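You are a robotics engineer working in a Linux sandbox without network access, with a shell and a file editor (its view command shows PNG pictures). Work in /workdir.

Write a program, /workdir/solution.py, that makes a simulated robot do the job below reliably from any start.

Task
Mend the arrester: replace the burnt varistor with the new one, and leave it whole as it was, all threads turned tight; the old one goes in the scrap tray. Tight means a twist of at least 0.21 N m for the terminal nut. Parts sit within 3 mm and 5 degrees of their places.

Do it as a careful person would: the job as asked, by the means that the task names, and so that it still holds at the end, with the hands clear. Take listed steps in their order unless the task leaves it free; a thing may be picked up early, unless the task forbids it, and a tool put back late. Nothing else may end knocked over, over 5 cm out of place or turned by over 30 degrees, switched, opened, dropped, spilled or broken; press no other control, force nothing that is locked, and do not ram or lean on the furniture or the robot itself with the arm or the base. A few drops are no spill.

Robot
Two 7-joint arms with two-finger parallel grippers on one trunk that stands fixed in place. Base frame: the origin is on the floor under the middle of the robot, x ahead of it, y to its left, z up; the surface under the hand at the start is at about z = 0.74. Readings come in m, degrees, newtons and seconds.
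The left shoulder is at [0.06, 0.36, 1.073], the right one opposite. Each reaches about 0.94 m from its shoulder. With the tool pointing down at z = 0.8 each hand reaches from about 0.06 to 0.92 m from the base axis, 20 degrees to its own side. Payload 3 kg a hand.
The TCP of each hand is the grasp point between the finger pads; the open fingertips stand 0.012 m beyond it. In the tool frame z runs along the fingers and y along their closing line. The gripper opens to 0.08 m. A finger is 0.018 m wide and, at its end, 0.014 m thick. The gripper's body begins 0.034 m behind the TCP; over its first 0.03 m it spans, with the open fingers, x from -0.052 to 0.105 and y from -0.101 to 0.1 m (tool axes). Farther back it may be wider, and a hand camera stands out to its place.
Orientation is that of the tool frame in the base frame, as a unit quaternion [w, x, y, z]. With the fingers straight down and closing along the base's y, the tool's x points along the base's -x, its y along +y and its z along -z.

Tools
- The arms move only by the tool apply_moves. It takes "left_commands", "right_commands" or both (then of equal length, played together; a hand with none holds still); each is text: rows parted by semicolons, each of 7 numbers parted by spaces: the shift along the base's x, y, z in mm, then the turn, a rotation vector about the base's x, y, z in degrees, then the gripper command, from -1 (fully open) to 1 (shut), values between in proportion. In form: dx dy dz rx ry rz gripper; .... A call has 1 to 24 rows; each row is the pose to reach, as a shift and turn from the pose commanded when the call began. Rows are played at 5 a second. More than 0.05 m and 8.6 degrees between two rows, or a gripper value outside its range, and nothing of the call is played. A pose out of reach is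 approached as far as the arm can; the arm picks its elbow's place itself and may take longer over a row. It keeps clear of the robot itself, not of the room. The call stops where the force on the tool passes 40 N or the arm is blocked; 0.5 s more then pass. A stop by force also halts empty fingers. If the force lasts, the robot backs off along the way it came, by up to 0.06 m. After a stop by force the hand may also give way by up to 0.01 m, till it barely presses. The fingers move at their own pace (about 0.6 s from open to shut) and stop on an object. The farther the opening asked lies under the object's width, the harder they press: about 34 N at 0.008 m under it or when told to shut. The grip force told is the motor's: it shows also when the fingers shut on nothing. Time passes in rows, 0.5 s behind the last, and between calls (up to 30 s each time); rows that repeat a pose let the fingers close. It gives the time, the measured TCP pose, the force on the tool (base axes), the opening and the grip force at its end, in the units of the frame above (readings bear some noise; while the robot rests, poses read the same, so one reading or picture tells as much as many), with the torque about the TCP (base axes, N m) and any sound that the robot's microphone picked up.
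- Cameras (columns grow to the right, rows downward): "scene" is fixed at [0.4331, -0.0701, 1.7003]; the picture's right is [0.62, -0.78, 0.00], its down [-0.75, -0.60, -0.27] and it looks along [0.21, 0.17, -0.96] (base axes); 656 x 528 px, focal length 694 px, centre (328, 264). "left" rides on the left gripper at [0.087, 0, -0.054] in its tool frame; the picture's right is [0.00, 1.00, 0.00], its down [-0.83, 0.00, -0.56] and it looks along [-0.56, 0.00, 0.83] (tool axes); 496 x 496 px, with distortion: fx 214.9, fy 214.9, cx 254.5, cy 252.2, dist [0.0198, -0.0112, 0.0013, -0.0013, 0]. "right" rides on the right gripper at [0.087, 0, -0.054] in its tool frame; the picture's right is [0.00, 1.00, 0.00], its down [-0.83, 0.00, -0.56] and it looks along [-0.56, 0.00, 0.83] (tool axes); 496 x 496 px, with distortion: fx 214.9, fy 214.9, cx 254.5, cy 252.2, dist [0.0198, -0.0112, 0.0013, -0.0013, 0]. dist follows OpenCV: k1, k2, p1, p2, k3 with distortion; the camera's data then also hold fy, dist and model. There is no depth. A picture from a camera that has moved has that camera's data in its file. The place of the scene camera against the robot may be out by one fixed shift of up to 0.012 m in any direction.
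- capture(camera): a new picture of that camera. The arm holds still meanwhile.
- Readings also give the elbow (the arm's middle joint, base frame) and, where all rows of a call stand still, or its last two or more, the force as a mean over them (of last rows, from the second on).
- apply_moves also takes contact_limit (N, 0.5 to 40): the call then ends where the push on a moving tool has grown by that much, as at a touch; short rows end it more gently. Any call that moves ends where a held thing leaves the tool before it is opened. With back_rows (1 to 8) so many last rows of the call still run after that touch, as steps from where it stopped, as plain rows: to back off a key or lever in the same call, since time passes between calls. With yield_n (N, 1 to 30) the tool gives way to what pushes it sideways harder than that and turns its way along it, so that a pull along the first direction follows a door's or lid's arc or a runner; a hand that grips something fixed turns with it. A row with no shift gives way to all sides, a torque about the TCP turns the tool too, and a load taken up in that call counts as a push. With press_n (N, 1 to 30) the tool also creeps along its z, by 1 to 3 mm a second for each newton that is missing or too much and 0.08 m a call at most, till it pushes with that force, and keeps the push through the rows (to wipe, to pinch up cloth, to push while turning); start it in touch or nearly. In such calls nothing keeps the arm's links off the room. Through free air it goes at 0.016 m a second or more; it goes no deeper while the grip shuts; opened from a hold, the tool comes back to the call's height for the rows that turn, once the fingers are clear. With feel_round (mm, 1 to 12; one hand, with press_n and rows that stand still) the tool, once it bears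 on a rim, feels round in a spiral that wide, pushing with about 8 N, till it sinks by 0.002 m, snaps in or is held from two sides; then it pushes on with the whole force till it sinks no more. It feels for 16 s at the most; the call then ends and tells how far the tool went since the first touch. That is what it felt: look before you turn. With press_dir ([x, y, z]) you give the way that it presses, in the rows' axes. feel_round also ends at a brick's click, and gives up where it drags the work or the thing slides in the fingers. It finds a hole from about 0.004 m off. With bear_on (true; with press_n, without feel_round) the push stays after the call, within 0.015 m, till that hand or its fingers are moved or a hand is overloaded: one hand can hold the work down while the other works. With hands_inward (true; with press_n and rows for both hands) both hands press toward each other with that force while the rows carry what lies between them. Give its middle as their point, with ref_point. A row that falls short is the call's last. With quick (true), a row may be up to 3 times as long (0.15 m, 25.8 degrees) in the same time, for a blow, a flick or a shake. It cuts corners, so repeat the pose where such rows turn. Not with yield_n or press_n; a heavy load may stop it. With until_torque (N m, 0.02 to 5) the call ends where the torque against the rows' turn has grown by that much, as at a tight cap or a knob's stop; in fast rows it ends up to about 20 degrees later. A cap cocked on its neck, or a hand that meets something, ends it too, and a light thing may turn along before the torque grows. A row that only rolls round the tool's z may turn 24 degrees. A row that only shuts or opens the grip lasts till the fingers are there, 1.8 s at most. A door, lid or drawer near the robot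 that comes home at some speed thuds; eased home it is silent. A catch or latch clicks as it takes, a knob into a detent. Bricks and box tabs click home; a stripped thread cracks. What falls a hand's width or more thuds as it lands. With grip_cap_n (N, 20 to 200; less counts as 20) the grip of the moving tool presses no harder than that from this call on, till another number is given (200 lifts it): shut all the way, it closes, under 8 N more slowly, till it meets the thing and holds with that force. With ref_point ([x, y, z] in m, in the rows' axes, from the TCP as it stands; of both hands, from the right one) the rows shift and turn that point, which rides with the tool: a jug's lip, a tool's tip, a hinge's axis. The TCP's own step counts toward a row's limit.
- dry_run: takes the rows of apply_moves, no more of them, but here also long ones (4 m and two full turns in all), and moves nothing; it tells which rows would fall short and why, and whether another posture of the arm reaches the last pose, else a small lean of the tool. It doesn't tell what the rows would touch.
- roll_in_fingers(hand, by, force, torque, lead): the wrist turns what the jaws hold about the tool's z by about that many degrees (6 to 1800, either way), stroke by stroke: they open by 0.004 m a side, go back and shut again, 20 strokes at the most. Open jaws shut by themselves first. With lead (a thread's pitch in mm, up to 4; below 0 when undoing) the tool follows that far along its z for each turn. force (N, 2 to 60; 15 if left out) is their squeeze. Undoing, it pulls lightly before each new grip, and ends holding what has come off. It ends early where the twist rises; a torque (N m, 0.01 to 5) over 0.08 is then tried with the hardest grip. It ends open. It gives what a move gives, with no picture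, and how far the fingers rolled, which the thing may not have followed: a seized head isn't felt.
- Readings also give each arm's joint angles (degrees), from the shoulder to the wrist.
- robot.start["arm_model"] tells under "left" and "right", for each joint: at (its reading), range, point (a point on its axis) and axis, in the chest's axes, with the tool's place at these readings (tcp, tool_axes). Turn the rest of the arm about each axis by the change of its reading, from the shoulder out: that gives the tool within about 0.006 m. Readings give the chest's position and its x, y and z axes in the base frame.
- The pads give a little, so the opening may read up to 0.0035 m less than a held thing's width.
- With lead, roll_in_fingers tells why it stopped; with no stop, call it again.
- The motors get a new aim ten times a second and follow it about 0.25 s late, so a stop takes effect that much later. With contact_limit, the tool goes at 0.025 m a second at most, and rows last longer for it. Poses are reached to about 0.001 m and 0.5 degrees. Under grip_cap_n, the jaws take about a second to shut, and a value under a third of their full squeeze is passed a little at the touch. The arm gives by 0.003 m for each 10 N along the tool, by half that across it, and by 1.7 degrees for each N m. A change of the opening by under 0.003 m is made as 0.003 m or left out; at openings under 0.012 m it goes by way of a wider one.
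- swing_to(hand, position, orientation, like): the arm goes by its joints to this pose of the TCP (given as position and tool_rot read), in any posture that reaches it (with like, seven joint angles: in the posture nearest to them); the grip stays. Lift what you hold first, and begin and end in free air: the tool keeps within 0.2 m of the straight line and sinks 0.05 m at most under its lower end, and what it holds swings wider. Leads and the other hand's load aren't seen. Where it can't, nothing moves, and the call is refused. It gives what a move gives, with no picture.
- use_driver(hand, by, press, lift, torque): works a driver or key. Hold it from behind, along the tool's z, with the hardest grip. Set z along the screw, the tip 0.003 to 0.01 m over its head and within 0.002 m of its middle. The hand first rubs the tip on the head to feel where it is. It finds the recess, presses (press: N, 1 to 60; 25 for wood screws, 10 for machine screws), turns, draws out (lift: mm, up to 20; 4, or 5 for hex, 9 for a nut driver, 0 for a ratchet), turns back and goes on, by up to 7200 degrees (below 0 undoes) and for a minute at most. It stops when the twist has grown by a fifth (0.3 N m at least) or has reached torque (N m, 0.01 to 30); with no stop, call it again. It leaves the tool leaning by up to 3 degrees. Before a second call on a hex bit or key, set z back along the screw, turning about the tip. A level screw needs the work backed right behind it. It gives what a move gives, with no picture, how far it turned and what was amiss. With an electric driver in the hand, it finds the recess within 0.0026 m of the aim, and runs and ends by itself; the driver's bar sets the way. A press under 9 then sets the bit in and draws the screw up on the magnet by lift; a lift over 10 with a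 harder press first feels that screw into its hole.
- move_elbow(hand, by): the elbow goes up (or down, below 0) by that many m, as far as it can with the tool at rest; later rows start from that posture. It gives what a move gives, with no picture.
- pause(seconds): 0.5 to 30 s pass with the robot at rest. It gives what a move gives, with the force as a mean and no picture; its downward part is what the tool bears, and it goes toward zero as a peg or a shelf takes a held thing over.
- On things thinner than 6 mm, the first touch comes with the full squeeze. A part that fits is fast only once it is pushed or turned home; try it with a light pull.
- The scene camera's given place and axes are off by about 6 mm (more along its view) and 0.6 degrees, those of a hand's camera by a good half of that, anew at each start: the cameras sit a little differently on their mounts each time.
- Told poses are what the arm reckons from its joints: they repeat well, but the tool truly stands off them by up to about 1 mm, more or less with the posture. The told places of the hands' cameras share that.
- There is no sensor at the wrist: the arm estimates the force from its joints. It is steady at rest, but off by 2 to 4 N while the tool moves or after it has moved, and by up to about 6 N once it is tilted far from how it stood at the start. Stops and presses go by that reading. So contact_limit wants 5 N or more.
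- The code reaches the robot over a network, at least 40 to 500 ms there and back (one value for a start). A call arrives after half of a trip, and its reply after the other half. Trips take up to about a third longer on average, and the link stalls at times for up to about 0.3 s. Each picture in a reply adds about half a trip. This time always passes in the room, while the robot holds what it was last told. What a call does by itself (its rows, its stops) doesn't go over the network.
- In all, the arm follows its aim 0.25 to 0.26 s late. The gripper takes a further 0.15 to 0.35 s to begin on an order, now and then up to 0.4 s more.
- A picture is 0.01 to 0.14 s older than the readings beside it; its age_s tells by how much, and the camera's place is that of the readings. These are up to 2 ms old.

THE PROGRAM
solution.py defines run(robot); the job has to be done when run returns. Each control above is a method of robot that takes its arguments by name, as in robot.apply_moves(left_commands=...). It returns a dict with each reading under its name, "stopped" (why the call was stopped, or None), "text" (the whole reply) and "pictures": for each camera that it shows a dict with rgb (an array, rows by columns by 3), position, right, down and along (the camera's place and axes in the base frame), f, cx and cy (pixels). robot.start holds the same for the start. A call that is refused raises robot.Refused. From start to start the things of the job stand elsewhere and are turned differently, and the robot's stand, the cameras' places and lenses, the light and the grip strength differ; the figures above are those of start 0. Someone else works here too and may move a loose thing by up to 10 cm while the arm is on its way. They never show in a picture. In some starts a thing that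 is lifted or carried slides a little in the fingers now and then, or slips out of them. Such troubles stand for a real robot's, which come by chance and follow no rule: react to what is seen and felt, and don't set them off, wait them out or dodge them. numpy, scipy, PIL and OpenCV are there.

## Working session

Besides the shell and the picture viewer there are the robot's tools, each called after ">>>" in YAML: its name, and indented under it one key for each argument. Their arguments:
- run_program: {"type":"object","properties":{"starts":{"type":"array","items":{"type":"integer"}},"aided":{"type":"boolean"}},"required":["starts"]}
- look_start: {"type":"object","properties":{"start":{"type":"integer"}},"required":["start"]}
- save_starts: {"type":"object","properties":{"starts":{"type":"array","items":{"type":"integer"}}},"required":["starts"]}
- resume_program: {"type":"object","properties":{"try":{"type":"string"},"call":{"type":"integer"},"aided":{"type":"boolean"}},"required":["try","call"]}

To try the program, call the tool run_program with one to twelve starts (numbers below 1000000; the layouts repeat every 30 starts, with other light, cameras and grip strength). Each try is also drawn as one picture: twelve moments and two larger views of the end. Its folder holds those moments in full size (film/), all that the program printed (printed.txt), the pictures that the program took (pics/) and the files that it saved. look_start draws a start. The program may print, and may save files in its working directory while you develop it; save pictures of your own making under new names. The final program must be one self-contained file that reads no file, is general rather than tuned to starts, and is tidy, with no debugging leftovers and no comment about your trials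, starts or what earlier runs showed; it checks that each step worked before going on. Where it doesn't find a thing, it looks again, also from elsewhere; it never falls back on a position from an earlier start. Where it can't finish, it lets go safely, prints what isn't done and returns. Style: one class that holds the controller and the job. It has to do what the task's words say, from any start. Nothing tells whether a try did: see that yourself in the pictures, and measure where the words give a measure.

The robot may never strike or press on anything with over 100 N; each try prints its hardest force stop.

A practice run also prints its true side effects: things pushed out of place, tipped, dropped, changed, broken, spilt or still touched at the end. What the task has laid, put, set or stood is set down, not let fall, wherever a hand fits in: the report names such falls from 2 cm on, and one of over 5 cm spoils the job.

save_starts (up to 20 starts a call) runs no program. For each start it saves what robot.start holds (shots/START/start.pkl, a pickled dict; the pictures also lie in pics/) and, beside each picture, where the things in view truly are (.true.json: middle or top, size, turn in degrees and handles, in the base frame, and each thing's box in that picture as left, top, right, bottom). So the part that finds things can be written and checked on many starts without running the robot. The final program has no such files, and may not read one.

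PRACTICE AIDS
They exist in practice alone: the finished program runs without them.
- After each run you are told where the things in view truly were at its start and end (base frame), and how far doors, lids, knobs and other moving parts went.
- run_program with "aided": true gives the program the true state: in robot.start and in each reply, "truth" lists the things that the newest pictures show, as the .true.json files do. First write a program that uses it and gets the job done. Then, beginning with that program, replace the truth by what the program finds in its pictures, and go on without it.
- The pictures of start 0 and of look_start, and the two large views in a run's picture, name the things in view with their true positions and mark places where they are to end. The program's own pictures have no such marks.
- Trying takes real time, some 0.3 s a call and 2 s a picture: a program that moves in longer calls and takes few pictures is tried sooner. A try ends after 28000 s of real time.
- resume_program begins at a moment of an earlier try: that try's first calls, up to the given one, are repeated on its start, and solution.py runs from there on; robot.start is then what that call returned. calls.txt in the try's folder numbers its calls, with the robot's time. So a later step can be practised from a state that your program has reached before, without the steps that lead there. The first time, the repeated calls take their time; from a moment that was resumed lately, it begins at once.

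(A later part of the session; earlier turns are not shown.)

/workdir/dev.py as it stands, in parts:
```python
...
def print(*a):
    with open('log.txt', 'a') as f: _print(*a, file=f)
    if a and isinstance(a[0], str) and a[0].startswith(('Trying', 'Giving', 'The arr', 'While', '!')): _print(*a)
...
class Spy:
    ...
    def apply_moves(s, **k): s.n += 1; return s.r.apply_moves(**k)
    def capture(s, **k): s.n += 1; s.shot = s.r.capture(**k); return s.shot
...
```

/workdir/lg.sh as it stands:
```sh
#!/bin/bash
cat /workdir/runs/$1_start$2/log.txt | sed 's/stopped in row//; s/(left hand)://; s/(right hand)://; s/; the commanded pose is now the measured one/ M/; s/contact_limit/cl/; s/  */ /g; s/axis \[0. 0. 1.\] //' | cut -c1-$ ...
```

>>> run_program:
  starts: [1,14,2,3,4,5,8,9,10,11,12,13]
  aided: true

```text
start 1: the program ran to its end; ended at 476 s after 283 calls; force stops 0; side effects: none; picture: runs/016_start1/film.png
truly, at the start (base frame, m): varistor middle [0.77, 0.05, 0.751], turned -35.0 degrees; arrester housing middle [0.7, -0.02, 0.815], turned -90.0 degrees; terminal nut middle [0.7, -0.02, 0.876], turned -90.0 degrees; scrap tray top [0.708, -0.22, 0.743], turned -129.0 degrees; spark guard middle [0.72, 0.415, 0.824], turned -90.0 degrees; dome nut middle [0.58, 0.38, 0.752], turned -90.0 degrees; dome nut middle [0.58, 0.455, 0.752], turned -90.0 degrees
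truly, at the end (base frame, m): arrester housing middle [0.7, -0.02, 0.815], turned -90.0 degrees; terminal nut middle [0.7, -0.02, 0.876], turned -176.0 degrees; burnt varistor middle [0.712, -0.214, 0.754], turned -69.0 degrees; scrap tray top [0.709, -0.22, 0.743], turned -129.0 degrees; connecting cup middle [0.62, -0.42, 0.757], turned -98.0 degrees; connecting cup middle [0.62, -0.5, 0.757], turned -70.0 degrees; spark guard middle [0.72, 0.415, 0.824], turned -90.0 degrees
The arrester is mended.

start 14: the program ran to its end; ended at 405 s after 256 calls; force stops 0; side effects: none; picture: runs/016_start14/film.png
truly, at the start (base frame, m): varistor middle [0.401, 0.118, 0.751], turned -7.0 degrees; arrester housing middle [0.5, 0.18, 0.815], turned -90.0 degrees; terminal nut middle [0.5, 0.18, 0.876], turned -90.0 degrees; scrap tray top [0.51, -0.044, 0.743], turned -82.0 degrees; spark guard middle [0.52, 0.615, 0.824], turned -90.0 degrees; tail resistor middle [0.505, -0.22, 0.787], turned -75.0 degrees; blue capacitor middle [0.59, -0.22, 0.787], turned -102.0 degrees; scrap tray middle [0.51, -0.044, 0.757], turned -82.0 degrees; dome nut middle [0.38, 0.58, 0.752], turned -90.0 degrees; support insulator middle [0.59, -0.3, 0.787], turned -82.0 degrees; connecting cup middle [0.42, -0.22, 0.757], turned -98.0 degrees; leaflet middle [0.78, 0.194, 0.873], turned -75.0 degrees; connecting cup middle [0.505, -0.3, 0.757], turned -105.0 degrees
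truly, at the end (base frame, m): arrester housing middle [0.5, 0.179, 0.815], turned -90.0 degrees; terminal nut middle [0.5, 0.18, 0.876], turned -166.0 degrees; burnt varistor middle [0.515, -0.045, 0.754], turned -110.0 degrees; scrap tray top [0.51, -0.044, 0.743], turned -82.0 degrees; connecting cup middle [0.42, -0.38, 0.757], turned -90.0 degrees; connecting cup middle [0.505, -0.38, 0.757], turned -80.0 degrees; yellow capacitor middle [0.59, -0.38, 0.787], turned -95.0 degrees; connecting cup middle [0.42, -0.3, 0.757], turned -70.0 degrees; connecting cup middle [0.505, -0.3, 0.757], turned -105.0 degrees; support insulator middle [0.59, -0.3, 0.787], turned -82.0 degrees; dome nut middle [0.38, 0.655, 0.752], turned -90.0 degrees; tail resistor middle [0.505, -0.22, 0.787], turned -75.0 degrees; connecting cup middle [0.42, -0.22, 0.757], turned -98.0 degrees
The arrester is mended.

start 2: the program ran to its end; ended at 520 s after 358 calls; force stops 0; side effects: none; picture: runs/016_start2/film.png
truly, at the start (base frame, m): varistor middle [0.697, 0.149, 0.751], turned 82.0 degrees; arrester housing middle [0.65, -0.07, 0.815], turned -90.0 degrees; terminal nut middle [0.65, -0.07, 0.876], turned -90.0 degrees; scrap tray top [0.547, -0.223, 0.743], turned -97.0 degrees; scrap tray middle [0.547, -0.223, 0.757], turned -97.0 degrees; spark guard middle [0.67, 0.365, 0.824], turned -90.0 degrees; dome nut middle [0.53, 0.33, 0.752], turned -90.0 degrees; tail resistor middle [0.655, -0.47, 0.787], turned -75.0 degrees; blue capacitor middle [0.74, -0.47, 0.787], turned -102.0 degrees; connecting cup middle [0.57, -0.47, 0.757], turned -98.0 degrees; dome nut middle [0.53, 0.405, 0.752], turned -90.0 degrees; leaflet middle [0.896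, -0.076, 0.873], turned -82.0 degrees; support insulator middle [0.74, -0.55, 0.787], turned -82.0 degrees; connecting cup middle [0.57, -0.55, 0.757], turned -70.0 degrees; connecting cup middle [0.655, -0.55, 0.757], turned -105.0 degrees
truly, at the end (base frame, m): arrester housing middle [0.65, -0.07, 0.815], turned -91.0 degrees; terminal nut middle [0.65, -0.07, 0.876], turned 128.0 degrees; burnt varistor middle [0.543, -0.224, 0.754], turned -160.0 degrees; scrap tray top [0.547, -0.223, 0.743], turned -97.0 degrees; spark guard middle [0.67, 0.365, 0.824], turned -90.0 degrees; connecting cup middle [0.57, -0.47, 0.757], turned -98.0 degrees; connecting cup middle [0.57, -0.55, 0.757], turned -70.0 degrees; tail resistor middle [0.655, -0.47, 0.787], turned -75.0 degrees; connecting cup middle [0.57, -0.63, 0.757], turned -90.0 degrees
The arrester is mended.

start 3: the program ran to its end; ended at 559 s after 296 calls; force stops 0; side effects: none; picture: runs/016_start3/film.png
truly, at the start (base frame, m): varistor middle [0.585, 0.133, 0.751], turned 119.0 degrees; arrester housing middle [0.7, 0.18, 0.815], turned -90.0 degrees; terminal nut middle [0.7, 0.18, 0.876], turned -90.0 degrees; scrap tray top [0.699, -0.037, 0.743], turned -79.0 degrees; connecting cup middle [0.62, -0.22, 0.757], turned -98.0 degrees; scrap tray middle [0.699, -0.037, 0.757], turned -79.0 degrees
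truly, at the end (base frame, m): arrester housing middle [0.7, 0.181, 0.815], turned -91.0 degrees; terminal nut middle [0.7, 0.18, 0.876], turned 158.0 degrees; burnt varistor middle [0.703, -0.035, 0.754], turned -81.0 degrees; scrap tray top [0.699, -0.037, 0.743], turned -79.0 degrees; dome nut middle [0.58, 0.58, 0.752], turned -90.0 degrees; connecting cup middle [0.62, -0.38, 0.757], turned -90.0 degrees
Trying again: the burnt varistor did not stay where it was put.
Trying again: the burnt varistor is not where it was.
The arrester is mended.

start 4: the program ran to its end; ended at 415 s after 249 calls; force stops 0; side effects: none; picture: runs/016_start4/film.png
truly, at the start (base frame, m): varistor middle [0.643, 0.128, 0.751], turned 102.0 degrees; arrester housing middle [0.6, -0.02, 0.815], turned -90.0 degrees; terminal nut middle [0.6, -0.02, 0.876], turned -90.0 degrees; scrap tray top [0.565, -0.225, 0.743], turned -82.0 degrees; scrap tray middle [0.565, -0.225, 0.757], turned -82.0 degrees; tail resistor middle [0.605, -0.42, 0.787], turned -75.0 degrees; spark guard middle [0.62, 0.415, 0.824], turned -90.0 degrees; blue capacitor middle [0.69, -0.42, 0.787], turned -102.0 degrees; connecting cup middle [0.52, -0.42, 0.757], turned -98.0 degrees; dome nut middle [0.48, 0.38, 0.752], turned -90.0 degrees
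truly, at the end (base frame, m): arrester housing middle [0.6, -0.021, 0.815], turned -90.0 degrees; terminal nut middle [0.6, -0.02, 0.876], turned 169.0 degrees; burnt varistor middle [0.56, -0.228, 0.754], turned -161.0 degrees; scrap tray top [0.566, -0.225, 0.743], turned -82.0 degrees; spark guard middle [0.62, 0.415, 0.824], turned -90.0 degrees; dome nut middle [0.48, 0.455, 0.752], turned -90.0 degrees; dome nut middle [0.48, 0.38, 0.752], turned -90.0 degrees; connecting cup middle [0.52, -0.42, 0.757], turned -98.0 degrees; connecting cup middle [0.52, -0.5, 0.757], turned -70.0 degrees; tail resistor middle [0.605, -0.42, 0.787], turned -75.0 degrees; connecting cup middle [0.52, -0.58, 0.757], turned -90.0 degrees; connecting cup middle [0.605, -0.5, 0.757], turned -105.0 degrees; connecting cup middle [0.605, -0.58, 0.757], turned -80.0 degrees; blue capacitor middle [0.69, -0.42, 0.787], turned -102.0 degrees; support insulator middle [0.69, -0.5, 0.787], turned -82.0 degrees
The arrester is mended.

start 5: the program ran to its end; ended at 576 s after 414 calls; force stops 0; side effects: none; picture: runs/016_start5/film.png
truly, at the start (base frame, m): varistor middle [0.725, 0.24, 0.751], turned -155.0 degrees; arrester housing middle [0.7, 0.13, 0.815], turned -90.0 degrees; terminal nut middle [0.7, 0.13, 0.876], turned -90.0 degrees; scrap tray top [0.651, -0.088, 0.743], turned -99.0 degrees; scrap tray middle [0.651, -0.088, 0.757], turned -99.0 degrees; connecting cup middle [0.62, -0.27, 0.757], turned -98.0 degrees; tail resistor middle [0.705, -0.27, 0.787], turned -75.0 degrees; dome nut middle [0.58, 0.53, 0.752], turned -90.0 degrees; spark guard middle [0.72, 0.565, 0.824], turned -90.0 degrees; connecting cup middle [0.62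, -0.35, 0.757], turned -70.0 degrees; dome nut middle [0.58, 0.605, 0.752], turned -90.0 degrees; blue capacitor middle [0.79, -0.27, 0.787], turned -102.0 degrees; connecting cup middle [0.705, -0.35, 0.757], turned -105.0 degrees
truly, at the end (base frame, m): arrester housing middle [0.7, 0.13, 0.815], turned -91.0 degrees; terminal nut middle [0.7, 0.13, 0.876], turned 166.0 degrees; burnt varistor middle [0.655, -0.087, 0.754], turned -50.0 degrees; scrap tray top [0.651, -0.088, 0.743], turned -99.0 degrees; dome nut middle [0.58, 0.53, 0.752], turned -90.0 degrees; connecting cup middle [0.62, -0.43, 0.757], turned -90.0 degrees; connecting cup middle [0.62, -0.35, 0.757], turned -70.0 degrees; spark guard middle [0.72, 0.565, 0.824], turned -90.0 degrees
Giving up: the nut does not get tight. Not done: tighten the nut.

start 8: the program ran to its end; ended at 549 s after 319 calls; force stops 1, the hardest at 40 N; side effects: none; picture: runs/016_start8/film.png
truly, at the start (base frame, m): varistor middle [0.541, 0.219, 0.751], turned 78.0 degrees; arrester housing middle [0.65, 0.13, 0.815], turned -90.0 degrees; terminal nut middle [0.65, 0.13, 0.876], turned -90.0 degrees; scrap tray top [0.673, -0.061, 0.743], turned -104.0 degrees; scrap tray middle [0.673, -0.061, 0.757], turned -104.0 degrees; tail resistor middle [0.655, -0.27, 0.787], turned -75.0 degrees; connecting cup middle [0.57, -0.27, 0.757], turned -98.0 degrees; blue capacitor middle [0.74, -0.27, 0.787], turned -102.0 degrees
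truly, at the end (base frame, m): arrester housing middle [0.65, 0.129, 0.815], turned 108.0 degrees; terminal nut middle [0.667, 0.135, 0.878], turned 77.0 degrees; burnt varistor middle [0.677, -0.064, 0.754], turned -120.0 degrees; scrap tray top [0.674, -0.061, 0.743], turned -104.0 degrees; dome nut middle [0.53, 0.53, 0.752], turned -90.0 degrees; connecting cup middle [0.57, -0.43, 0.757], turned -90.0 degrees; spark guard middle [0.67, 0.565, 0.824], turned -90.0 degrees; connecting cup middle [0.57, -0.35, 0.757], turned -70.0 degrees; dome nut middle [0.53, 0.605, 0.752], turned -90.0 degrees; connecting cup middle [0.57, -0.27, 0.757], turned -98.0 degrees
Trying again: the nut slipped out of the fingers.
Trying again: the thread of the nut did not catch.
Trying again: the thread of the nut did not catch.
Trying again: the nut slipped out of the fingers.
Giving up: the nut does not get tight. Not done: tighten the nut.

start 9: the program ran to its end; ended at 653 s after 412 calls; force stops 1, the hardest at 40 N; side effects: none; picture: runs/016_start9/film.png
truly, at the start (base frame, m): varistor middle [0.771, 0.118, 0.751], turned 4.0 degrees; arrester housing middle [0.7, -0.02, 0.815], turned -90.0 degrees; terminal nut middle [0.7, -0.02, 0.876], turned -90.0 degrees; scrap tray top [0.695, -0.207, 0.743], turned -72.0 degrees; spark guard middle [0.72, 0.415, 0.824], turned -90.0 degrees; tail resistor middle [0.705, -0.42, 0.787], turned -75.0 degrees; scrap tray middle [0.695, -0.207, 0.757], turned -72.0 degrees; connecting cup middle [0.62, -0.42, 0.757], turned -98.0 degrees
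truly, at the end (base frame, m): arrester housing middle [0.7, -0.021, 0.815], turned -91.0 degrees; terminal nut middle [0.7, -0.02, 0.876], turned 115.0 degrees; burnt varistor middle [0.7, -0.205, 0.754], turned -28.0 degrees; scrap tray top [0.695, -0.207, 0.743], turned -72.0 degrees; connecting cup middle [0.62, -0.42, 0.757], turned -98.0 degrees; connecting cup middle [0.62, -0.5, 0.757], turned -70.0 degrees; connecting cup middle [0.62, -0.58, 0.757], turned -90.0 degrees
The arrester is mended.

start 10: the program ran to its end; ended at 390 s after 245 calls; force stops 0; side effects: none; picture: runs/016_start10/film.png
truly, at the start (base frame, m): varistor middle [0.538, 0.207, 0.751], turned -99.0 degrees; arrester housing middle [0.7, 0.13, 0.815], turned -90.0 degrees; terminal nut middle [0.7, 0.13, 0.876], turned -90.0 degrees; scrap tray top [0.621, -0.087, 0.743], turned -95.0 degrees; scrap tray middle [0.621, -0.087, 0.757], turned -95.0 degrees; tail resistor middle [0.705, -0.27, 0.787], turned -75.0 degrees; dome nut middle [0.58, 0.53, 0.752], turned -90.0 degrees; connecting cup middle [0.62, -0.27, 0.757], turned -98.0 degrees
truly, at the end (base frame, m): arrester housing middle [0.701, 0.13, 0.815], turned -91.0 degrees; terminal nut middle [0.7, 0.13, 0.876], turned -177.0 degrees; burnt varistor middle [0.615, -0.088, 0.754], turned -130.0 degrees; scrap tray top [0.622, -0.087, 0.743], turned -95.0 degrees; dome nut middle [0.58, 0.53, 0.752], turned -90.0 degrees; connecting cup middle [0.62, -0.43, 0.757], turned -90.0 degrees; dome nut middle [0.58, 0.605, 0.752], turned -90.0 degrees; connecting cup middle [0.62, -0.35, 0.757], turned -70.0 degrees; spark guard middle [0.72, 0.565, 0.824], turned -90.0 degrees
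The arrester is mended.

start 11: the program ran to its end; ended at 453 s after 252 calls; force stops 0; side effects: none; picture: runs/016_start11/film.png
truly, at the start (base frame, m): varistor middle [0.608, 0.146, 0.751], turned 50.0 degrees; arrester housing middle [0.65, 0.03, 0.815], turned -90.0 degrees; terminal nut middle [0.65, 0.03, 0.876], turned -90.0 degrees; scrap tray top [0.599, -0.157, 0.743], turned -121.0 degrees; scrap tray middle [0.599, -0.157, 0.757], turned -121.0 degrees; spark guard middle [0.67, 0.465, 0.824], turned -90.0 degrees; dome nut middle [0.53, 0.43, 0.752], turned -90.0 degrees; tail resistor middle [0.655, -0.37, 0.787], turned -75.0 degrees; connecting cup middle [0.57, -0.37, 0.757], turned -98.0 degrees; leaflet middle [0.899, 0.065, 0.873], turned -82.0 degrees; blue capacitor middle [0.74, -0.37, 0.787], turned -102.0 degrees; dome nut middle [0.53, 0.505, 0.752], turned -90.0 degrees
truly, at the end (base frame, m): arrester housing middle [0.65, 0.03, 0.815], turned -90.0 degrees; terminal nut middle [0.65, 0.03, 0.876], turned 109.0 degrees; burnt varistor middle [0.603, -0.159, 0.754], turned -129.0 degrees; scrap tray top [0.6, -0.157, 0.743], turned -121.0 degrees; dome nut middle [0.53, 0.43, 0.752], turned -90.0 degrees; spark guard middle [0.67, 0.465, 0.824], turned -90.0 degrees; connecting cup middle [0.57, -0.45, 0.757], turned -70.0 degrees; connecting cup middle [0.57, -0.37, 0.757], turned -98.0 degrees; connecting cup middle [0.57, -0.53, 0.757], turned -90.0 degrees; tail resistor middle [0.655, -0.37, 0.787], turned -75.0 degrees; connecting cup middle [0.655, -0.45, 0.757], turned -105.0 degrees
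The arrester is mended.

start 12: the program ran to its end; ended at 375 s after 222 calls; force stops 0; side effects: none; picture: runs/016_start12/film.png
truly, at the start (base frame, m): varistor middle [0.598, 0.093, 0.751], turned -71.0 degrees; arrester housing middle [0.7, 0.03, 0.815], turned -90.0 degrees; terminal nut middle [0.7, 0.03, 0.876], turned -90.0 degrees; scrap tray top [0.669, -0.147, 0.743], turned -92.0 degrees; scrap tray middle [0.669, -0.147, 0.757], turned -92.0 degrees; tail resistor middle [0.705, -0.37, 0.787], turned -75.0 degrees; blue capacitor middle [0.79, -0.37, 0.787], turned -102.0 degrees; connecting cup middle [0.62, -0.37, 0.757], turned -98.0 degrees; support insulator middle [0.79, -0.45, 0.787], turned -82.0 degrees; connecting cup middle [0.62, -0.45, 0.757], turned -70.0 degrees; connecting cup middle [0.705, -0.45, 0.757], turned -105.0 degrees; spark guard middle [0.72, 0.465, 0.824], turned -90.0 degrees; yellow capacitor middle [0.79, -0.53, 0.787], turned -95.0 degrees; connecting cup middle [0.62, -0.53, 0.757], turned -90.0 degrees; connecting cup middle [0.705, -0.53, 0.757], turned -80.0 degrees; dome nut middle [0.58, 0.43, 0.752], turned -90.0 degrees
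truly, at the end (base frame, m): varistor middle [0.7, 0.03, 0.783], turned -90.0 degrees; varistor middle [0.7, 0.03, 0.805], turned -90.0 degrees; varistor middle [0.598, 0.093, 0.751], turned -71.0 degrees; varistor middle [0.74, 0.16, 0.751], turned -30.0 degrees; arrester housing middle [0.57, 0.25, 0.791], turned -90.0 degrees; terminal nut middle [0.66, 0.16, 0.749], turned -110.0 degrees; burnt varistor middle [0.646, -0.138, 0.754], turned 130.0 degrees; scrap tray top [0.661, -0.145, 0.743], turned -93.0 degrees; dome nut middle [0.58, 0.43, 0.752], turned -90.0 degrees; dome nut middle [0.58, 0.505, 0.752], turned -90.0 degrees; connecting cup middle [0.62, -0.45, 0.757], turned -70.0 degrees; spark guard middle [0.72, 0.465, 0.824], turned -90.0 degrees; connecting cup middle [0.62, -0.37, 0.757], turned -98.0 degrees; connecting cup middle [0.62, -0.53, 0.757], turned -90.0 degrees
Trying again: the burnt varistor did not stay where it was put.
Trying again: the burnt varistor was not where it seemed to be.
Trying again: the fingers met something over the burnt varistor.
Trying again: the burnt varistor is not where it was.
Trying again: the fingers met something over the burnt varistor.
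Trying again: the fingers met something over the burnt varistor.
Giving up: the burnt varistor does not get to the tray. Not done: scrap the burnt varistor, fit the new varistor, close the arrester, tighten the nut.

start 13: the program ran to its end; ended at 612 s after 333 calls; force stops 0; side effects: none; picture: runs/016_start13/film.png
truly, at the start (base frame, m): varistor middle [0.749, 0.141, 0.751], turned -54.0 degrees; arrester housing middle [0.7, 0.03, 0.815], turned -90.0 degrees; terminal nut middle [0.7, 0.03, 0.876], turned -90.0 degrees; scrap tray top [0.724, -0.189, 0.743], turned -57.0 degrees; spark guard middle [0.72, 0.465, 0.824], turned -90.0 degrees; dome nut middle [0.58, 0.43, 0.752], turned -90.0 degrees; dome nut middle [0.58, 0.505, 0.752], turned -90.0 degrees; tail resistor middle [0.705, -0.37, 0.787], turned -75.0 degrees; connecting cup middle [0.62, -0.37, 0.757], turned -98.0 degrees; connecting cup middle [0.62, -0.45, 0.757], turned -70.0 degrees
truly, at the end (base frame, m): arrester housing middle [0.7, 0.031, 0.815], turned -90.0 degrees; terminal nut middle [0.7, 0.03, 0.876], turned 98.0 degrees; burnt varistor middle [0.724, -0.183, 0.754], turned 165.0 degrees; scrap tray top [0.724, -0.189, 0.743], turned -57.0 degrees; dome nut middle [0.58, 0.43, 0.752], turned -90.0 degrees; connecting cup middle [0.62, -0.45, 0.757], turned -70.0 degrees; connecting cup middle [0.62, -0.37, 0.757], turned -98.0 degrees; connecting cup middle [0.62, -0.53, 0.757], turned -90.0 degrees
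Trying again: the burnt varistor slipped out of the fingers.
Trying again: the new varistor slipped out of the fingers.
The arrester is mended.
```

```bash
cd /workdir && grep -H SLID runs/016*/log.txt | sed 's/runs.016_//; s/.log.txt//; s/  */ /g' | cut -c1-170 | head -60; echo; ./lg.sh 016 5 150 | sed -n '/carry nut table/,$p' | grep -v grasp | head -60
```

```text
start1:[110 182s] SLID burnt varistor [ 0.3 0.6 134.7 0. ] -> [-40.8 -80.7 165.9 0. ] at [590. 150. 917.] gap 0.0292
start1:[111 185s] SLID burnt varistor [-40.8 -80.7 165.9 0. ] -> [-39.7 -80.4 31.2 0. ] at [590. 150. 782.] gap 0.0292
start1:[112 186s] SLID burnt varistor [-39.7 -80.4 31.2 0. ] -> [-40.1 -80.8 16.1 0. ] at [590. 150. 767.] gap 0.0292
start10:[112 182s] SLID burnt varistor [ -0. 0.2 134.6 0. ] -> [ 95.3 -203.8 131.7 0. ] at [625. -82. 915.] gap 0.0291
start10:[113 183s] SLID burnt varistor [ 95.3 -203.8 131.7 0. ] -> [ 93.8 -204. 107.2 0. ] at [625. -81. 890.] gap 0.0291
start10:[115 184s] SLID burnt varistor [ 93.8 -204. 107.2 0. ] -> [-0.3 -0.3 16.8 0. ] at [616. -89. 785.] gap 0.0291
start11:[69 134s] SLID nut [ 0.7 -0.2 5. 0. ] -> [-1.1 -0.6 9.1 0. ] at [540. 110. 768.] gap 0.0309
start11:[111 202s] SLID burnt varistor [ 8.8 122.3 166.3 0. ] -> [116.6 274.5 164.6 0. ] at [ 602. -152. 915.] gap 0.0291
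start11:[112 203s] SLID burnt varistor [116.6 274.5 164.6 0. ] -> [115.9 274.7 139.8 0. ] at [ 602. -152. 890.] gap 0.0291
start11:[114 205s] SLID burnt varistor [115.9 274.7 139.8 0. ] -> [-0.6 -0.8 16.4 0. ] at [ 604. -158. 784.] gap 0.0291
start12:[110 195s] SLID burnt varistor [ 78.1 90.1 166.9 0. ] -> [ 190.1 -141.4 165.4 0. ] at [ 656. -138. 915.] gap 0.0293
start12:[111 196s] SLID burnt varistor [ 190.1 -141.4 165.4 0. ] -> [ 190.5 -140.7 140.4 0. ] at [ 656. -138. 890.] gap 0.0293
start12:[113 198s] SLID burnt varistor [ 190.5 -140.7 140.4 0. ] -> [ 0.2 0.5 16.4 0. ] at [ 652. -141. 799.] gap 0.0293
start13:[110 203s] SLID burnt varistor [ -0.6 0.3 112.3 0. ] -> [-103.2 93.9 111.8 0. ] at [560. 30. 917.] gap 0.0289
start13:[111 205s] SLID burnt varistor [-103.2 93.9 111.8 0. ] -> [32. 79.4 29.9 0. ] at [560. 30. 781.] gap 0.0289
start13:[112 207s] SLID burnt varistor [32. 79.4 29.9 0. ] -> [32.3 79.2 16.1 0. ] at [560. 30. 767.] gap 0.0289
start13:[270 485s] SLID nut [0.8 0.2 4.6 0. ] -> [ 1.5 -0.4 7.5 0. ] at [700. 30. 904.] gap 0.0312
start14:[110 180s] SLID burnt varistor [109.9 -39.5 166.9 0. ] -> [-82. 151.8 163.1 0. ] at [509. -39. 914.] gap 0.029
start14:[111 181s] SLID burnt varistor [-82. 151.8 163.1 0. ] -> [-82.1 151.1 138.7 0. ] at [509. -39. 890.] gap 0.029
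start14:[113 183s] SLID burnt varistor [-82.1 151.1 138.7 0. ] -> [-0.3 0.5 16.6 0. ] at [515. -45. 785.] gap 0.029
start2:[68 118s] SLID nut [-1.8 0.1 4. 0. ] -> [0.8 1. 4.4 0. ] at [590. 50. 903.] gap 0.0313
start2:[110 178s] SLID burnt varistor [ 1.3 0.2 111.6 0. ] -> [ 128.6 -141. 111.2 0. ] at [ 545. -230. 915.] gap 0.0288
start2:[111 180s] SLID burnt varistor [ 128.6 -141. 111.2 0. ] -> [ 128. -141.4 85.4 0. ] at [ 544. -229. 890.] gap 0.0288
start2:[113 181s] SLID burnt varistor [ 128. -141.4 85.4 0. ] -> [ 1.1 -1.5 16.2 0. ] at [ 542. -225. 784.] gap 0.0288
start2:[188 290s] SLID nut [1.5 0.1 4.5 0. ] -> [-0.7 -0.2 4. 0. ] at [650. -72. 904.] gap 0.031
start2:[221 359s] SLID nut [-1.1 0.7 4.8 0. ] -> [1.9 1.1 5.4 0. ] at [649. -72. 882.] gap 0.031
start2:[225 365s] SLID nut [1.9 1.1 5.4 0. ] -> [ 1. -1.4 5.1 0. ] at [649. -71. 882.] gap 0.031
start2:[239 384s] SLID nut [1.8 1.3 5.7 0. ] -> [ 1.9 -0.7 6.1 0. ] at [649. -72. 882.] gap 0.031
start2:[254 401s] SLID nut [-1.7 0.3 5.8 0. ] -> [0.5 1.6 6.1 0. ] at [649. -71. 882.] gap 0.0313
start2:[278 428s] SLID nut [-1.6 0.2 6.1 0. ] -> [0.5 1.7 6.3 0. ] at [649. -71. 882.] gap 0.0313
start2:[299 451s] SLID nut [-2. 0.2 5.7 0. ] -> [0.1 1.7 5.8 0. ] at [650. -72. 882.] gap 0.0313
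start2:[325 480s] SLID nut [-2.2 0.2 5.3 0. ] -> [0. 1.7 5.4 0. ] at [649. -71. 881.] gap 0.031
start2:[349 506s] SLID nut [-1.8 0.2 5.2 0. ] -> [0.2 1.5 5.4 0. ] at [649. -71. 881.] gap 0.031
start3:[110 212s] SLID burnt varistor [-123.5 -14.6 167.1 0. ] -> [-117.4 -169. 163.4 0. ] at [700. -37. 915.] gap 0.0291
start3:[111 213s] SLID burnt varistor [-117.4 -169. 163.4 0. ] -> [-116.9 -168.2 140.3 0. ] at [700. -37. 891.] gap 0.0291
start3:[113 216s] SLID burnt varistor [-116.9 -168.2 140.3 0. ] -> [-0.1 0.6 15.7 0. ] at [694. -37. 785.] gap 0.0291
start4:[110 187s] SLID burnt varistor [ -0.3 0.6 134.8 0. ] -> [ 103.9 -167.6 132.2 0. ] at [ 560. -213. 916.] gap 0.0289
start4:[111 188s] SLID burnt varistor [ 103.9 -167.6 132.2 0. ] -> [ 103.2 -168.2 106.3 0. ] at [ 560. -213. 890.] gap 0.0289
start4:[113 190s] SLID burnt varistor [ 103.2 -168.2 106.3 0. ] -> [ 0.1 -0.3 16.4 0. ] at [ 560. -228. 784.] gap 0.0289
start5:[110 176s] SLID burnt varistor [ 42.1 105.8 166.6 0. ] -> [-99.1 317.9 163.8 0. ] at [654. -85. 915.] gap 0.0289
start5:[111 177s] SLID burnt varistor [-99.1 317.9 163.8 0. ] -> [-98.9 317.5 139.4 0. ] at [654. -85. 890.] gap 0.0289
start5:[113 178s] SLID burnt varistor [-98.9 317.5 139.4 0. ] -> [-0.6 0.1 15.7 0. ] at [655. -87. 785.] gap 0.0289
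start5:[255 392s] SLID nut [-1. -0.2 5.5 0. ] -> [1.2 0.2 5.3 0. ] at [700. 129. 881.] gap 0.0312
start5:[286 426s] SLID nut [-1.1 -0.2 5.9 0. ] -> [1.3 0.3 5.8 0. ] at [700. 129. 882.] gap 0.031
start5:[294 438s] SLID nut [-1.4 -0.2 5.5 0. ] -> [ 1.1 -0.3 4.9 0. ] at [699. 130. 881.] gap 0.0314
start5:[315 462s] SLID nut [-2.2 -0. 5.1 0. ] -> [0.4 0.4 5. 0. ] at [700. 129. 881.] gap 0.0314
start8:[111 178s] SLID burnt varistor [ 95.9 -95.3 167.1 0. ] -> [143.9 24.9 163.5 0. ] at [677. -57. 915.] gap 0.0284
start8:[112 179s] SLID burnt varistor [143.9 24.9 163.5 0. ] -> [144. 24.7 137.7 0. ] at [677. -57. 890.] gap 0.0284
start8:[114 181s] SLID burnt varistor [144. 24.7 137.7 0. ] -> [ 0.2 -1. 17. 0. ] at [678. -63. 785.] gap 0.0284
start8:[198 299s] SLID nut [ 0.3 0. 4.4 180. ] -> [ -1.8 -0. 3.8 180. ] at [610. 261. 753.] gap 0.0311
start9:[110 192s] SLID burnt varistor [ -0.3 0. 112.3 0. ] -> [-75.1 -50. 165.9 0. ] at [589. 150. 917.] gap 0.0288
start9:[111 194s] SLID burnt varistor [-75.1 -50. 165.9 0. ] -> [-73.5 -50.4 30.7 0. ] at [590. 149. 782.] gap 0.0288
start9:[112 196s] SLID burnt varistor [-73.5 -50.4 30.7 0. ] -> [-74.2 -50.2 16.9 0. ] at [590. 150. 768.] gap 0.0288

[173 254s] == carry nut table -> arrester
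[178 260s] measure#26 nut True [640. 250. 749.] score 0.91 err [0. 0. 0.] tilt 0 yaw -121.0
[180 262s] play {'cl': 7} [ 640.8 249.9 754.1 -104.8 0.1 -0.2] F [-1.7, -0.6, 2.3] Mz -0.07 gap 0.0572 
[181 262s] measure#27 nut True [640.3 249.5 749. ] score 0.81 err [ 0.3 -0.5 0. ] tilt 0 yaw -121.0
[187 274s] hold#28 nut [-0. -0.2 10.3 0.2] 1.0 yaw 75 err [-0.5 -0.4 -0.2] tilt 0 yaw 59.0
[188 276s] play {'cl': 7} [699.7 129.7 889.6 75.3 -0.1 0.1] F [0.1, -0.4, 0.0] Mz -0.09 gap 0.0312 4 touch; line
[189 280s] play {'press_n': 5} [ 699.7 129.8 888.3 -205. -0.1 0.1] F [-0.4, -1.5, 3.1] Mz 0.11 gap 0.0312 
[190 281s] play {'cl': 7} [ 699.7 129.8 888.3 -205. -0.1 0.1] F [-0.3, -1.2, 0.9] Mz 0.04 gap 0.0312 3 touch; line
[215 339s] play {'until_torque': 0.2} [ 700.1 129.7 882.1 -175. 0.1 0.2] F [0.7, 0.1, 1.7] Mz -0.07 gap 0.0311 
[219 348s] play {'until_torque': 0.2} [699.8 129.6 880.9 -43.9 -0.4 0. ] F [-1.4, -3.8, 0.2] Mz 0.05 gap 0.031 12 the torque grew by the amount asked 
[222 351s] twist (3,) 0.057
[223 352s] play {'until_torque': 0.2} [699.6 129.5 881.1 -89.8 -0.3 -0. ] F [-1.5, -0.7, -1.0] Mz -0.12 gap 0.031 2 the torque grew by the amount aske
[226 355s] twist (3,) 0.143
[227 356s] play {'until_torque': 0.2} [ 699.1 129.4 881.4 -137.5 -0.3 0. ] F [1.1, -0.8, -1.4] Mz -0.1 gap 0.0311 3 the torque grew by the amount aske
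[230 359s] twist (3,) 0.213
[247 379s] twist (14,) 0.199
[251 384s] play {'until_torque': 0.2} [ 699.4 129.1 881.5 -291.2 -0.1 -0.1] F [1.1, -1.1, -0.3] Mz -0.16 gap 0.0311 2 the torque grew by the amount as
[254 387s] twist (3,) 0.15
[255 392s] play {'until_torque': 0.2} [699.7 128.8 881.3 -93.2 -0.2 -0.1] F [0.2, -1.2, -0.5] Mz -0.01 gap 0.0312 13 the torque grew by the amount ask
[255 392s] SLID nut [-1. -0.2 5.5 0. ] -> [1.2 0.2 5.3 0. ] at [700. 129. 881.] gap 0.0312
[258 395s] twist (3,) 0.063
[259 396s] play {'until_torque': 0.2} [ 699.2 129.2 881.4 -139.3 0. -0.1] F [-1.4, 0.3, -1.1] Mz -0.09 gap 0.0311 3 the torque grew by the amount aske
[262 399s] twist (3,) 0.1
[266 406s] play {'until_torque': 0.2} [ 699.4 128.7 881.9 -287.5 -0.2 0. ] F [1.6, 0.2, 0.9] Mz -0.24 gap 0.0311 2 the torque grew by the amount asked
[269 408s] twist (3,) 0.23
[286 426s] SLID nut [-1.1 -0.2 5.9 0. ] -> [1.3 0.3 5.8 0. ] at [700. 129. 882.] gap 0.031
[286 426s] twist (14,) 0.149
[290 431s] play {'until_torque': 0.2} [ 699.3 128.8 881.5 -292.8 -0.1 -0.1] F [-0.3, -0.3, 0.7] Mz -0.04 gap 0.0311 2 the torque grew by the amount as
[293 434s] twist (3,) 0.093
[294 438s] play {'until_torque': 0.2} [ 698.9 129.6 880.9 -174.3 0.2 0. ] F [-1.4, 2.7, 1.4] Mz -0.08 gap 0.0314 
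[294 438s] SLID nut [-1.4 -0.2 5.5 0. ] -> [ 1.1 -0.3 4.9 0. ] at [699. 130. 881.] gap 0.0314
[298 445s] play {'until_torque': 0.2} [ 699.1 127.7 880.8 -287.2 0. 0. ] F [-2.8, -2.4, 0.4] Mz -0.44 gap 0.031 2 the torque grew by the amount asked 
[301 448s] twist (3,) 0.217
[315 462s] SLID nut [-2.2 -0. 5.1 0. ] -> [0.4 0.4 5. 0. ] at [700. 129. 881.] gap 0.0314
[318 464s] twist (14,) 0.184
[322 470s] play {'until_torque': 0.2} [ 699. 128.7 881.2 -295.2 0.1 0.1] F [-0.9, -0.6, 1.4] Mz -0.19 gap 0.0312 2 the torque grew by the amount asked
[325 473s] twist (3,) 0.077
[326 474s] play {'until_torque': 0.2} [699.3 129.8 881.1 -3.3 0. 0.1] F [1.2, 0.1, 0.5] Mz -0.14 gap 0.031 4 the torque grew by the amount asked M
[329 477s] twist (3,) 0.113
[330 478s] play {'until_torque': 0.2} [699.6 129.9 881.2 -49. 0. 0. ] F [0.7, -2.9, -0.6] Mz -0.07 gap 0.031 2 the torque grew by the amount asked M
[333 481s] twist (3,) 0.247
[350 500s] twist (14,) 0.1
[354 505s] play {'until_torque': 0.2} [ 699.8 129.9 880.9 -288.3 -0.3 -0. ] F [-0.5, -1.2, 0.7] Mz -0.34 gap 0.0311 2 the torque grew by the amount as
[357 508s] twist (3,) 0.18
[374 526s] twist (14,) 0.138
[378 531s] play {'until_torque': 0.2} [ 699.7 130.1 881.2 -284.7 -0.3 -0. ] F [-0.8, -1.4, 2.0] Mz -0.33 gap 0.0313 2 the torque grew by the amount as
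[381 534s] twist (3,) 0.05
[382 534s] play {'until_torque': 0.2} [ 699.4 129.4 881.2 -319.1 -0.4 -0. ] F [-1.3, -0.5, -1.4] Mz -0.14 gap 0.0311 2 the torque grew by the amount a
[385 537s] twist (3,) 0.103
[386 541s] play {'until_torque': 0.2} [699.7 129.6 881.2 -96.9 -0.3 0. ] F [1.3, -0.5, 0.9] Mz -0.21 gap 0.031 10 the torque grew by the amount asked 
[389 544s] twist (3,) 0.143
[390 545s] play {'until_torque': 0.2} [ 699.5 129.5 881.5 -163.6 -0.1 -0. ] F [0.3, 1.0, 1.8] Mz -0.12 gap 0.0313 4 the torque grew by the amount aske
[393 548s] twist (3,) 0.213
[410 568s] twist (14,) 0.109
Giving up: the nut does not get tight. Not done: tighten the nut.
```

```bash
cd /workdir && for s in 1 2 3 4 5 9 10 11 13 14; do echo -n "s$s: "; ./lg.sh 016 $s 200 | grep -E 'hold#.* nut' | tail -1 | sed 's/.*err//' | tr '\n' ' '; ./lg.sh 016 $s 200 | grep 'grasp left nut' | tail -1 | sed 's/.*gap/gap/; s/F.*//' | tr '\n' ' '; ./lg.sh 016 $s | grep twist | sed 's/.*twist//; s/(14,)/L/; s/(3,)//' | tr -d '\n'; echo; done; ./lg.sh 016 5 150 | sed -n '/carry nut table/,$p' | grep grasp | head -12; ./lg.sh 016 9 170 | grep -B6 -A6 '40 N\|passed' | head -40
```

```text
s1:  [-0.4 -0.9 -0.7] tilt 1 yaw 73.0 gap 0.0312 N 36.4    0.08  0.333 L 0.394
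s2:  [-0.5 -0.5 -0.8] tilt 0 yaw 19.0 gap 0.0316 N 34.8    -0.19  -0.06  -0.087  0.103  0.2 L 0.139  0.28 L 0.172  0.277 L 0.189  0.28 L 0.091  0.187 L 0.218
s3:  [ 0.2 1.3 -0.6] tilt 0 yaw 69.0 gap 0.0309 N 39.5    0.01  0.203 L 0.246
s4:  [0.2 0.7 0. ] tilt 0 yaw 58.0 gap 0.0314 N 39.7    0.027  0.267 L 0.244
s5:  [-0.5 -0.4 -0.2] tilt 0 yaw 59.0 gap 0.0312 N 34.3    0.057  0.143  0.213 L 0.199  0.15  0.063  0.1  0.23 L 0.149  0.093  0.217 L 0.184  0.077  0.113  0.247 L 0.1  0.18 L 0.138  0.05  0.103  0.143  0.213 L 0.109
s9:  [-0.3 1.3 0. ] tilt 0 yaw 5.0 gap 0.0311 N 31.5    -0.033  0.153  0.15  0.173 L 0.206  0.203 L 0.185  0.08  0.133  0.097  0.17 L 0.149  0.15  0.21 L 0.16  0.133  0.097  0.22 L 0.219
s10:  [ 0.8 0.6 -0.8] tilt 0 yaw 71.0 gap 0.0315 N 30.9    0.317 L 0.364
s11:  [0.1 0.5 0.2] tilt 0 yaw -4.0 gap 0.0312 N 32.1    0.047  0.303 L 0.283
s13:  [0.2 0.6 3.7] tilt 0 yaw -11.0 gap 0.0312 N 41.5    0.487 L 0.397
s14:  [ 0.3 -0.1 0.3] tilt 0 yaw 81.0 gap 0.031 N 30.9    -0.007  0.04  0.233 L 0.264
[182 264s] grasp left nut [ 640.2 249.7 753.8 -104.8 0.1 -0.1] gap 0.0312 N 33.6 F [-1.3, -0.5, 2.3]
[194 288s] grasp left nut [699.7 129.8 888.3 75.2 -0.1 0.1] gap 0.0314 N 33.9 F [-1.6, 0.6, -0.4]
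[198 297s] grasp left nut [699.7 129.8 887.1 75.2 -0.1 0.1] gap 0.031 N 33.6 F [-3.1, -0.2, 1.2]
[202 307s] grasp left nut [699.7 129.8 886. 75.2 -0.1 0.1] gap 0.0312 N 34.4 F [-1.2, -0.8, 0.1]
[206 316s] grasp left nut [699.7 129.8 884.8 75.2 -0.1 0.1] gap 0.031 N 33.9 F [-0.1, -1.1, 0.3]
[210 325s] grasp left nut [699.7 129.8 883.6 75.2 -0.1 0.1] gap 0.0314 N 33.7 F [-2.8, 0.8, 0.4]
[214 334s] grasp left nut [699.7 129.8 882.5 75.2 -0.1 0.1] gap 0.0311 N 33.4 F [0.3, 0.7, -0.2]
[218 345s] grasp left nut [699.7 129.8 881.4 75.2 -0.1 0.1] gap 0.031 N 34.5 F [-2.4, -0.4, 0.4]
[233 365s] grasp left nut [699.1 129.4 881.4 75.2 -0.3 0. ] gap 0.031 N 33.6 F [0.0, 2.5, 0.3]
[250 383s] grasp left nut [699.1 129.4 881.4 75.2 -0.3 0. ] gap 0.031 N 33.6 F [0.3, -1.1, 1.8]
[265 405s] grasp left nut [699.2 129.2 881.4 75.2 0. -0.1] gap 0.0311 N 33.4 F [0.8, -3.5, 0.7]
[272 412s] grasp left nut [699.4 128.7 881.9 75.2 -0.2 0. ] gap 0.0311 N 33.9 F [2.9, -0.6, -0.4]
[103 178s] measure#11 varistor True [589.8 60.4 751. ] score 0.9 err [-0.2 0.4 0. ] tilt 0 yaw -120.0
[103 178s] == carry burnt varistor arrester -> tray
[107 187s] play {'cl': 7} [699.8 -19.5 843.6 -55.7 0.1 -0.1] F [-0.1, 1.0, 0.6] Mz -0.02 gap 0.0499 
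[108 188s] grasp left burnt varistor [699.9 -19.9 843.5 -55.8 0.1 -0. ] gap 0.0288 N 32.0 F [-0.4, 0.9, 0.9]
[110 192s] SLID burnt varistor [ -0.3 0. 112.3 0. ] -> [-75.1 -50. 165.9 0. ] at [589. 150. 917.] gap 0.0288
[111 194s] SLID burnt varistor [-75.1 -50. 165.9 0. ] -> [-73.5 -50.4 30.7 0. ] at [590. 149. 782.] gap 0.0288
[112 196s] play {'cl': 7} [589.8 149.6 768. -55.8 0.1 -0.1] F [0.5, 0.3, -1.0] Mz -0.02 gap 0.0288 5 the force on the tool passed its limit at 40 N (the readings are from
[112 196s] SLID burnt varistor [-73.5 -50.4 30.7 0. ] -> [-74.2 -50.2 16.9 0. ] at [590. 150. 768.] gap 0.0288
[115 199s] measure#12 burnt varistor True [587.6 148.6 751. ] score 0.71 err [0.6 0.6 0. ] tilt 0 yaw -90.0
[115 199s] == carry burnt varistor table -> tray
[130 228s] calibrate right burnt varistor [0.59 0.15 0.74] share 0.78 mount [ 91.9 -0.6 -50.7] yaw 0.00662867967516077 err [ 0.8 -0.6 0. ] tilt 0 yaw -90.0
[133 231s] measure#17 burnt varistor True [587.3 147.8 751. ] score 0.84 err [ 0.3 -0.2 0. ] tilt 0 yaw -90.0
[136 236s] play {'cl': 7} [587.4 147.9 756.1 -50.9 0.1 0.2] F [0.4, -0.2, 1.1] Mz 0.02 gap 0.056 
```

```bash
cd /workdir && cat > solution.py <<'EOF'
import numpy as np
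def run(robot):
    def show(tag, r):
        T=[t for t in r.get('truth',[]) if t['name']=='terminal nut']
        keys=[k for k in r if not k.startswith(('left_','right_','chest')) and k not in('text','pictures','truth','t','stopped')]
        print(tag, 't',r['t'], r['left_position'], 'M', r['left_moment'], 'gap', r['left_finger_gap'], 'nut', T and (T[0]['centre'],T[0]['yaw']), '|', r['stopped'], {k:r[k] for k in keys})
    show('start', robot.start)
    for tq in 0.22, 0.22, 0.26, 0.3, 0.35, 0.4, 0.6:
        r=robot.roll_in_fingers(hand='left', by=400 if tq==.22 else 60, force=30, torque=tq, lead=1.5)
        show(tq, r)
        if tq in(.22,.6): print(r['text'][:420].replace('\n','|'))
EOF
```

```text
(no output)
```

>>> resume_program:
  try: "016_start5"
  call: 218
  aided: true

```text
start 5: the program ran to its end; ended at 435 s after 7 calls; force stops 0; side effects: none; picture: runs/017_start5/film.png
truly, at the start (base frame, m): varistor middle [0.725, 0.24, 0.751], turned -155.0 degrees; arrester housing middle [0.7, 0.13, 0.815], turned -90.0 degrees; terminal nut middle [0.7, 0.13, 0.876], turned -90.0 degrees; scrap tray top [0.651, -0.088, 0.743], turned -99.0 degrees; scrap tray middle [0.651, -0.088, 0.757], turned -99.0 degrees; connecting cup middle [0.62, -0.27, 0.757], turned -98.0 degrees; tail resistor middle [0.705, -0.27, 0.787], turned -75.0 degrees; dome nut middle [0.58, 0.53, 0.752], turned -90.0 degrees; spark guard middle [0.72, 0.565, 0.824], turned -90.0 degrees; connecting cup middle [0.62, -0.35, 0.757], turned -70.0 degrees; dome nut middle [0.58, 0.605, 0.752], turned -90.0 degrees; blue capacitor middle [0.79, -0.27, 0.787], turned -102.0 degrees; connecting cup middle [0.705, -0.35, 0.757], turned -105.0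 degrees
truly, at the end (base frame, m): varistor middle [0.7, 0.13, 0.827], turned -156.0 degrees; arrester housing middle [0.7, 0.13, 0.815], turned -91.0 degrees; terminal nut middle [0.7, 0.13, 0.876], turned 171.0 degrees; burnt varistor middle [0.655, -0.087, 0.754], turned -50.0 degrees; scrap tray top [0.651, -0.088, 0.743], turned -99.0 degrees; scrap tray middle [0.651, -0.088, 0.757], turned -99.0 degrees; leaflet middle [0.973, 0.026, 0.873], turned -92.0 degrees; tail resistor middle [0.705, -0.27, 0.787], turned -75.0 degrees; blue capacitor middle [0.79, -0.27, 0.787], turned -102.0 degrees; connecting cup middle [0.62, -0.27, 0.757], turned -98.0 degrees; connecting cup middle [0.62, -0.43, 0.757], turned -90.0 degrees; dome nut middle [0.58, 0.53, 0.752], turned -90.0 degrees; spark guard middle [0.72, 0.565, 0.824], turned -90.0 degrees; connecting cup middle [0.62, -0.35, 0.757], turned -70.0 degrees
], [0.0002, 1.0, -0.0001], [0.0007, -0.0001, -1.0]]}}}
0.22 t 360.9 [0.6994, 0.1294, 0.8808] M [0.02, -0.11, -0.07] gap 0.0485 nut ([0.7, 0.13, 0.876], 172.0) | the twist at the wrist rose to the torque asked for {'fingers rolled': 113.0, 'strokes': 3}
t: 360.9|left_position: [0.6994, 0.1294, 0.8808]|left_tool_rot: [0.002, -0.157, 0.988, 0.0]|left_contact_force: [-1.5, -0.4, 1.2]|left_mean force: [-1.47, -0.26, 1.31]|left_moment: [0.02, -0.11, -0.07]|left_finger_gap: 0.0485|left_gripper_force: 0.1|left_joint angles: [16.7, 35.4, 3.6, 96.5, -3.0, 48.0, 39.6]|left_elbow: [0.298, 0.2831, 1.283]|right_position: [0.3996, -0.4496, 1.1202]|right_tool_rot: [0.0, 0.0, 1.0, 
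0.22 t 374.3 [0.6998, 0.1295, 0.8808] M [0.1, 0.1, -0.08] gap 0.0481 nut ([0.7, 0.13, 0.876], 172.0) | the twist at the wrist rose to the torque asked for {'fingers rolled': 15.0, 'strokes': 2}
t: 374.3|left_position: [0.6998, 0.1295, 0.8808]|left_tool_rot: [0.002, 0.008, 1.0, 0.0]|left_contact_force: [0.9, -1.4, 0.0]|left_mean force: [0.98, -1.36, 0.07]|left_moment: [0.1, 0.1, -0.08]|left_finger_gap: 0.0481|left_gripper_force: 0.1|left_joint angles: [13.8, 35.6, 6.9, 96.5, -5.5, 48.0, 22.2]|left_elbow: [0.3011, 0.291, 1.2819]|right_position: [0.3996, -0.4496, 1.1202]|right_tool_rot: [0.0, 0.0, 1.0, 0.0]|ri
0.26 t 382.1 [0.6999, 0.1291, 0.881] M [-0.08, 0.12, -0.15] gap 0.0481 nut ([0.7, 0.13, 0.876], 171.0) | None {'fingers rolled': 60.0, 'strokes': 1}
0.3 t 395.0 [0.6999, 0.1292, 0.8811] M [0.23, -0.15, -0.08] gap 0.0482 nut ([0.7, 0.13, 0.876], 171.0) | the twist at the wrist rose to the torque asked for {'fingers rolled': 2.0, 'strokes': 2}
0.35 t 402.9 [0.6996, 0.1295, 0.881] M [0.08, -0.15, -0.11] gap 0.0482 nut ([0.7, 0.13, 0.876], 171.0) | None {'fingers rolled': 60.0, 'strokes': 1}
0.4 t 419.8 [0.6998, 0.1293, 0.8812] M [0.12, 0.09, -0.23] gap 0.0481 nut ([0.7, 0.13, 0.876], 171.0) | None {'fingers rolled': 60.0, 'strokes': 3}
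0.6 t 434.9 [0.6998, 0.1293, 0.8812] M [0.08, -0.24, -0.15] gap 0.0482 nut ([0.7, 0.13, 0.876], 171.0) | None {'fingers rolled': 60.0, 'strokes': 2}
t: 434.9|left_position: [0.6998, 0.1293, 0.8812]|left_tool_rot: [0.0, 0.994, -0.11, 0.004]|left_contact_force: [-1.2, -0.6, 0.2]|left_mean force: [-1.26, -0.51, 0.26]|left_moment: [0.08, -0.24, -0.15]|left_finger_gap: 0.0482|left_gripper_force: 0.1|left_joint angles: [-10.8, 41.9, 36.3, 95.6, -30.1, 52.1, -155.4]|left_elbow: [0.325, 0.3608, 1.264]|right_position: [0.3996, -0.4496, 1.1202]|right_tool_rot: [0.0, 0.0, 1
```

```bash
cd /workdir && cat > solution.py <<'EOF'
import numpy as np
def run(robot):
    def yaw(r):
        T=[t for t in r.get('truth',[]) if t['name']=='terminal nut']; return T[0]['yaw'] if T else None
    def spin(by, g, step=20, **o):
        n=int(np.ceil(abs(by)/step)); return robot.apply_moves(left_commands=';'.join(f'0 0 0 0 0 {by*(i+1)/n} {g}' for i in range(n)), **o)
    def grip(g, **o): return robot.apply_moves(left_commands=f'0 0 0 0 0 0 {g}', **o)
    def steps(tag, g, n=20, d=-3):
        out=[]
        for i in range(n):
            r=spin(d, g, 5); out.append((r['left_moment'][2], yaw(r)))
        print(tag, 'N', r['left_gripper_force'], ' '.join(f'{m:.2f}/{y:.0f}' for m,y in out), 'mean last 10', np.mean([m for m,y in out[-10:]]).round(3))
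    robot.capture(camera='left')
    grip(0.0); grip(1, grip_cap_n=20); grip(1); r=spin(-96, 1); print(yaw(r))
    steps('cap20', 1)
    grip(0.0); spin(60, 0.0); grip(1, grip_cap_n=200); grip(1)
    steps('full', 1)
    grip(0.0); spin(60, 0.0)
    steps('open', 0.0)
    spin(60, 0.0); grip(1); steps('full', 1)
    grip(0.0); spin(60, 0.0); grip(1); r=spin(-60,1,20); print('fast', r['left_moment'], yaw(r))
    grip(0.0); spin(60, 0.0); grip(1); r=spin(-60,1,2.5); print('slow', r['left_moment'], yaw(r))
EOF
```

```text
(no output)
```

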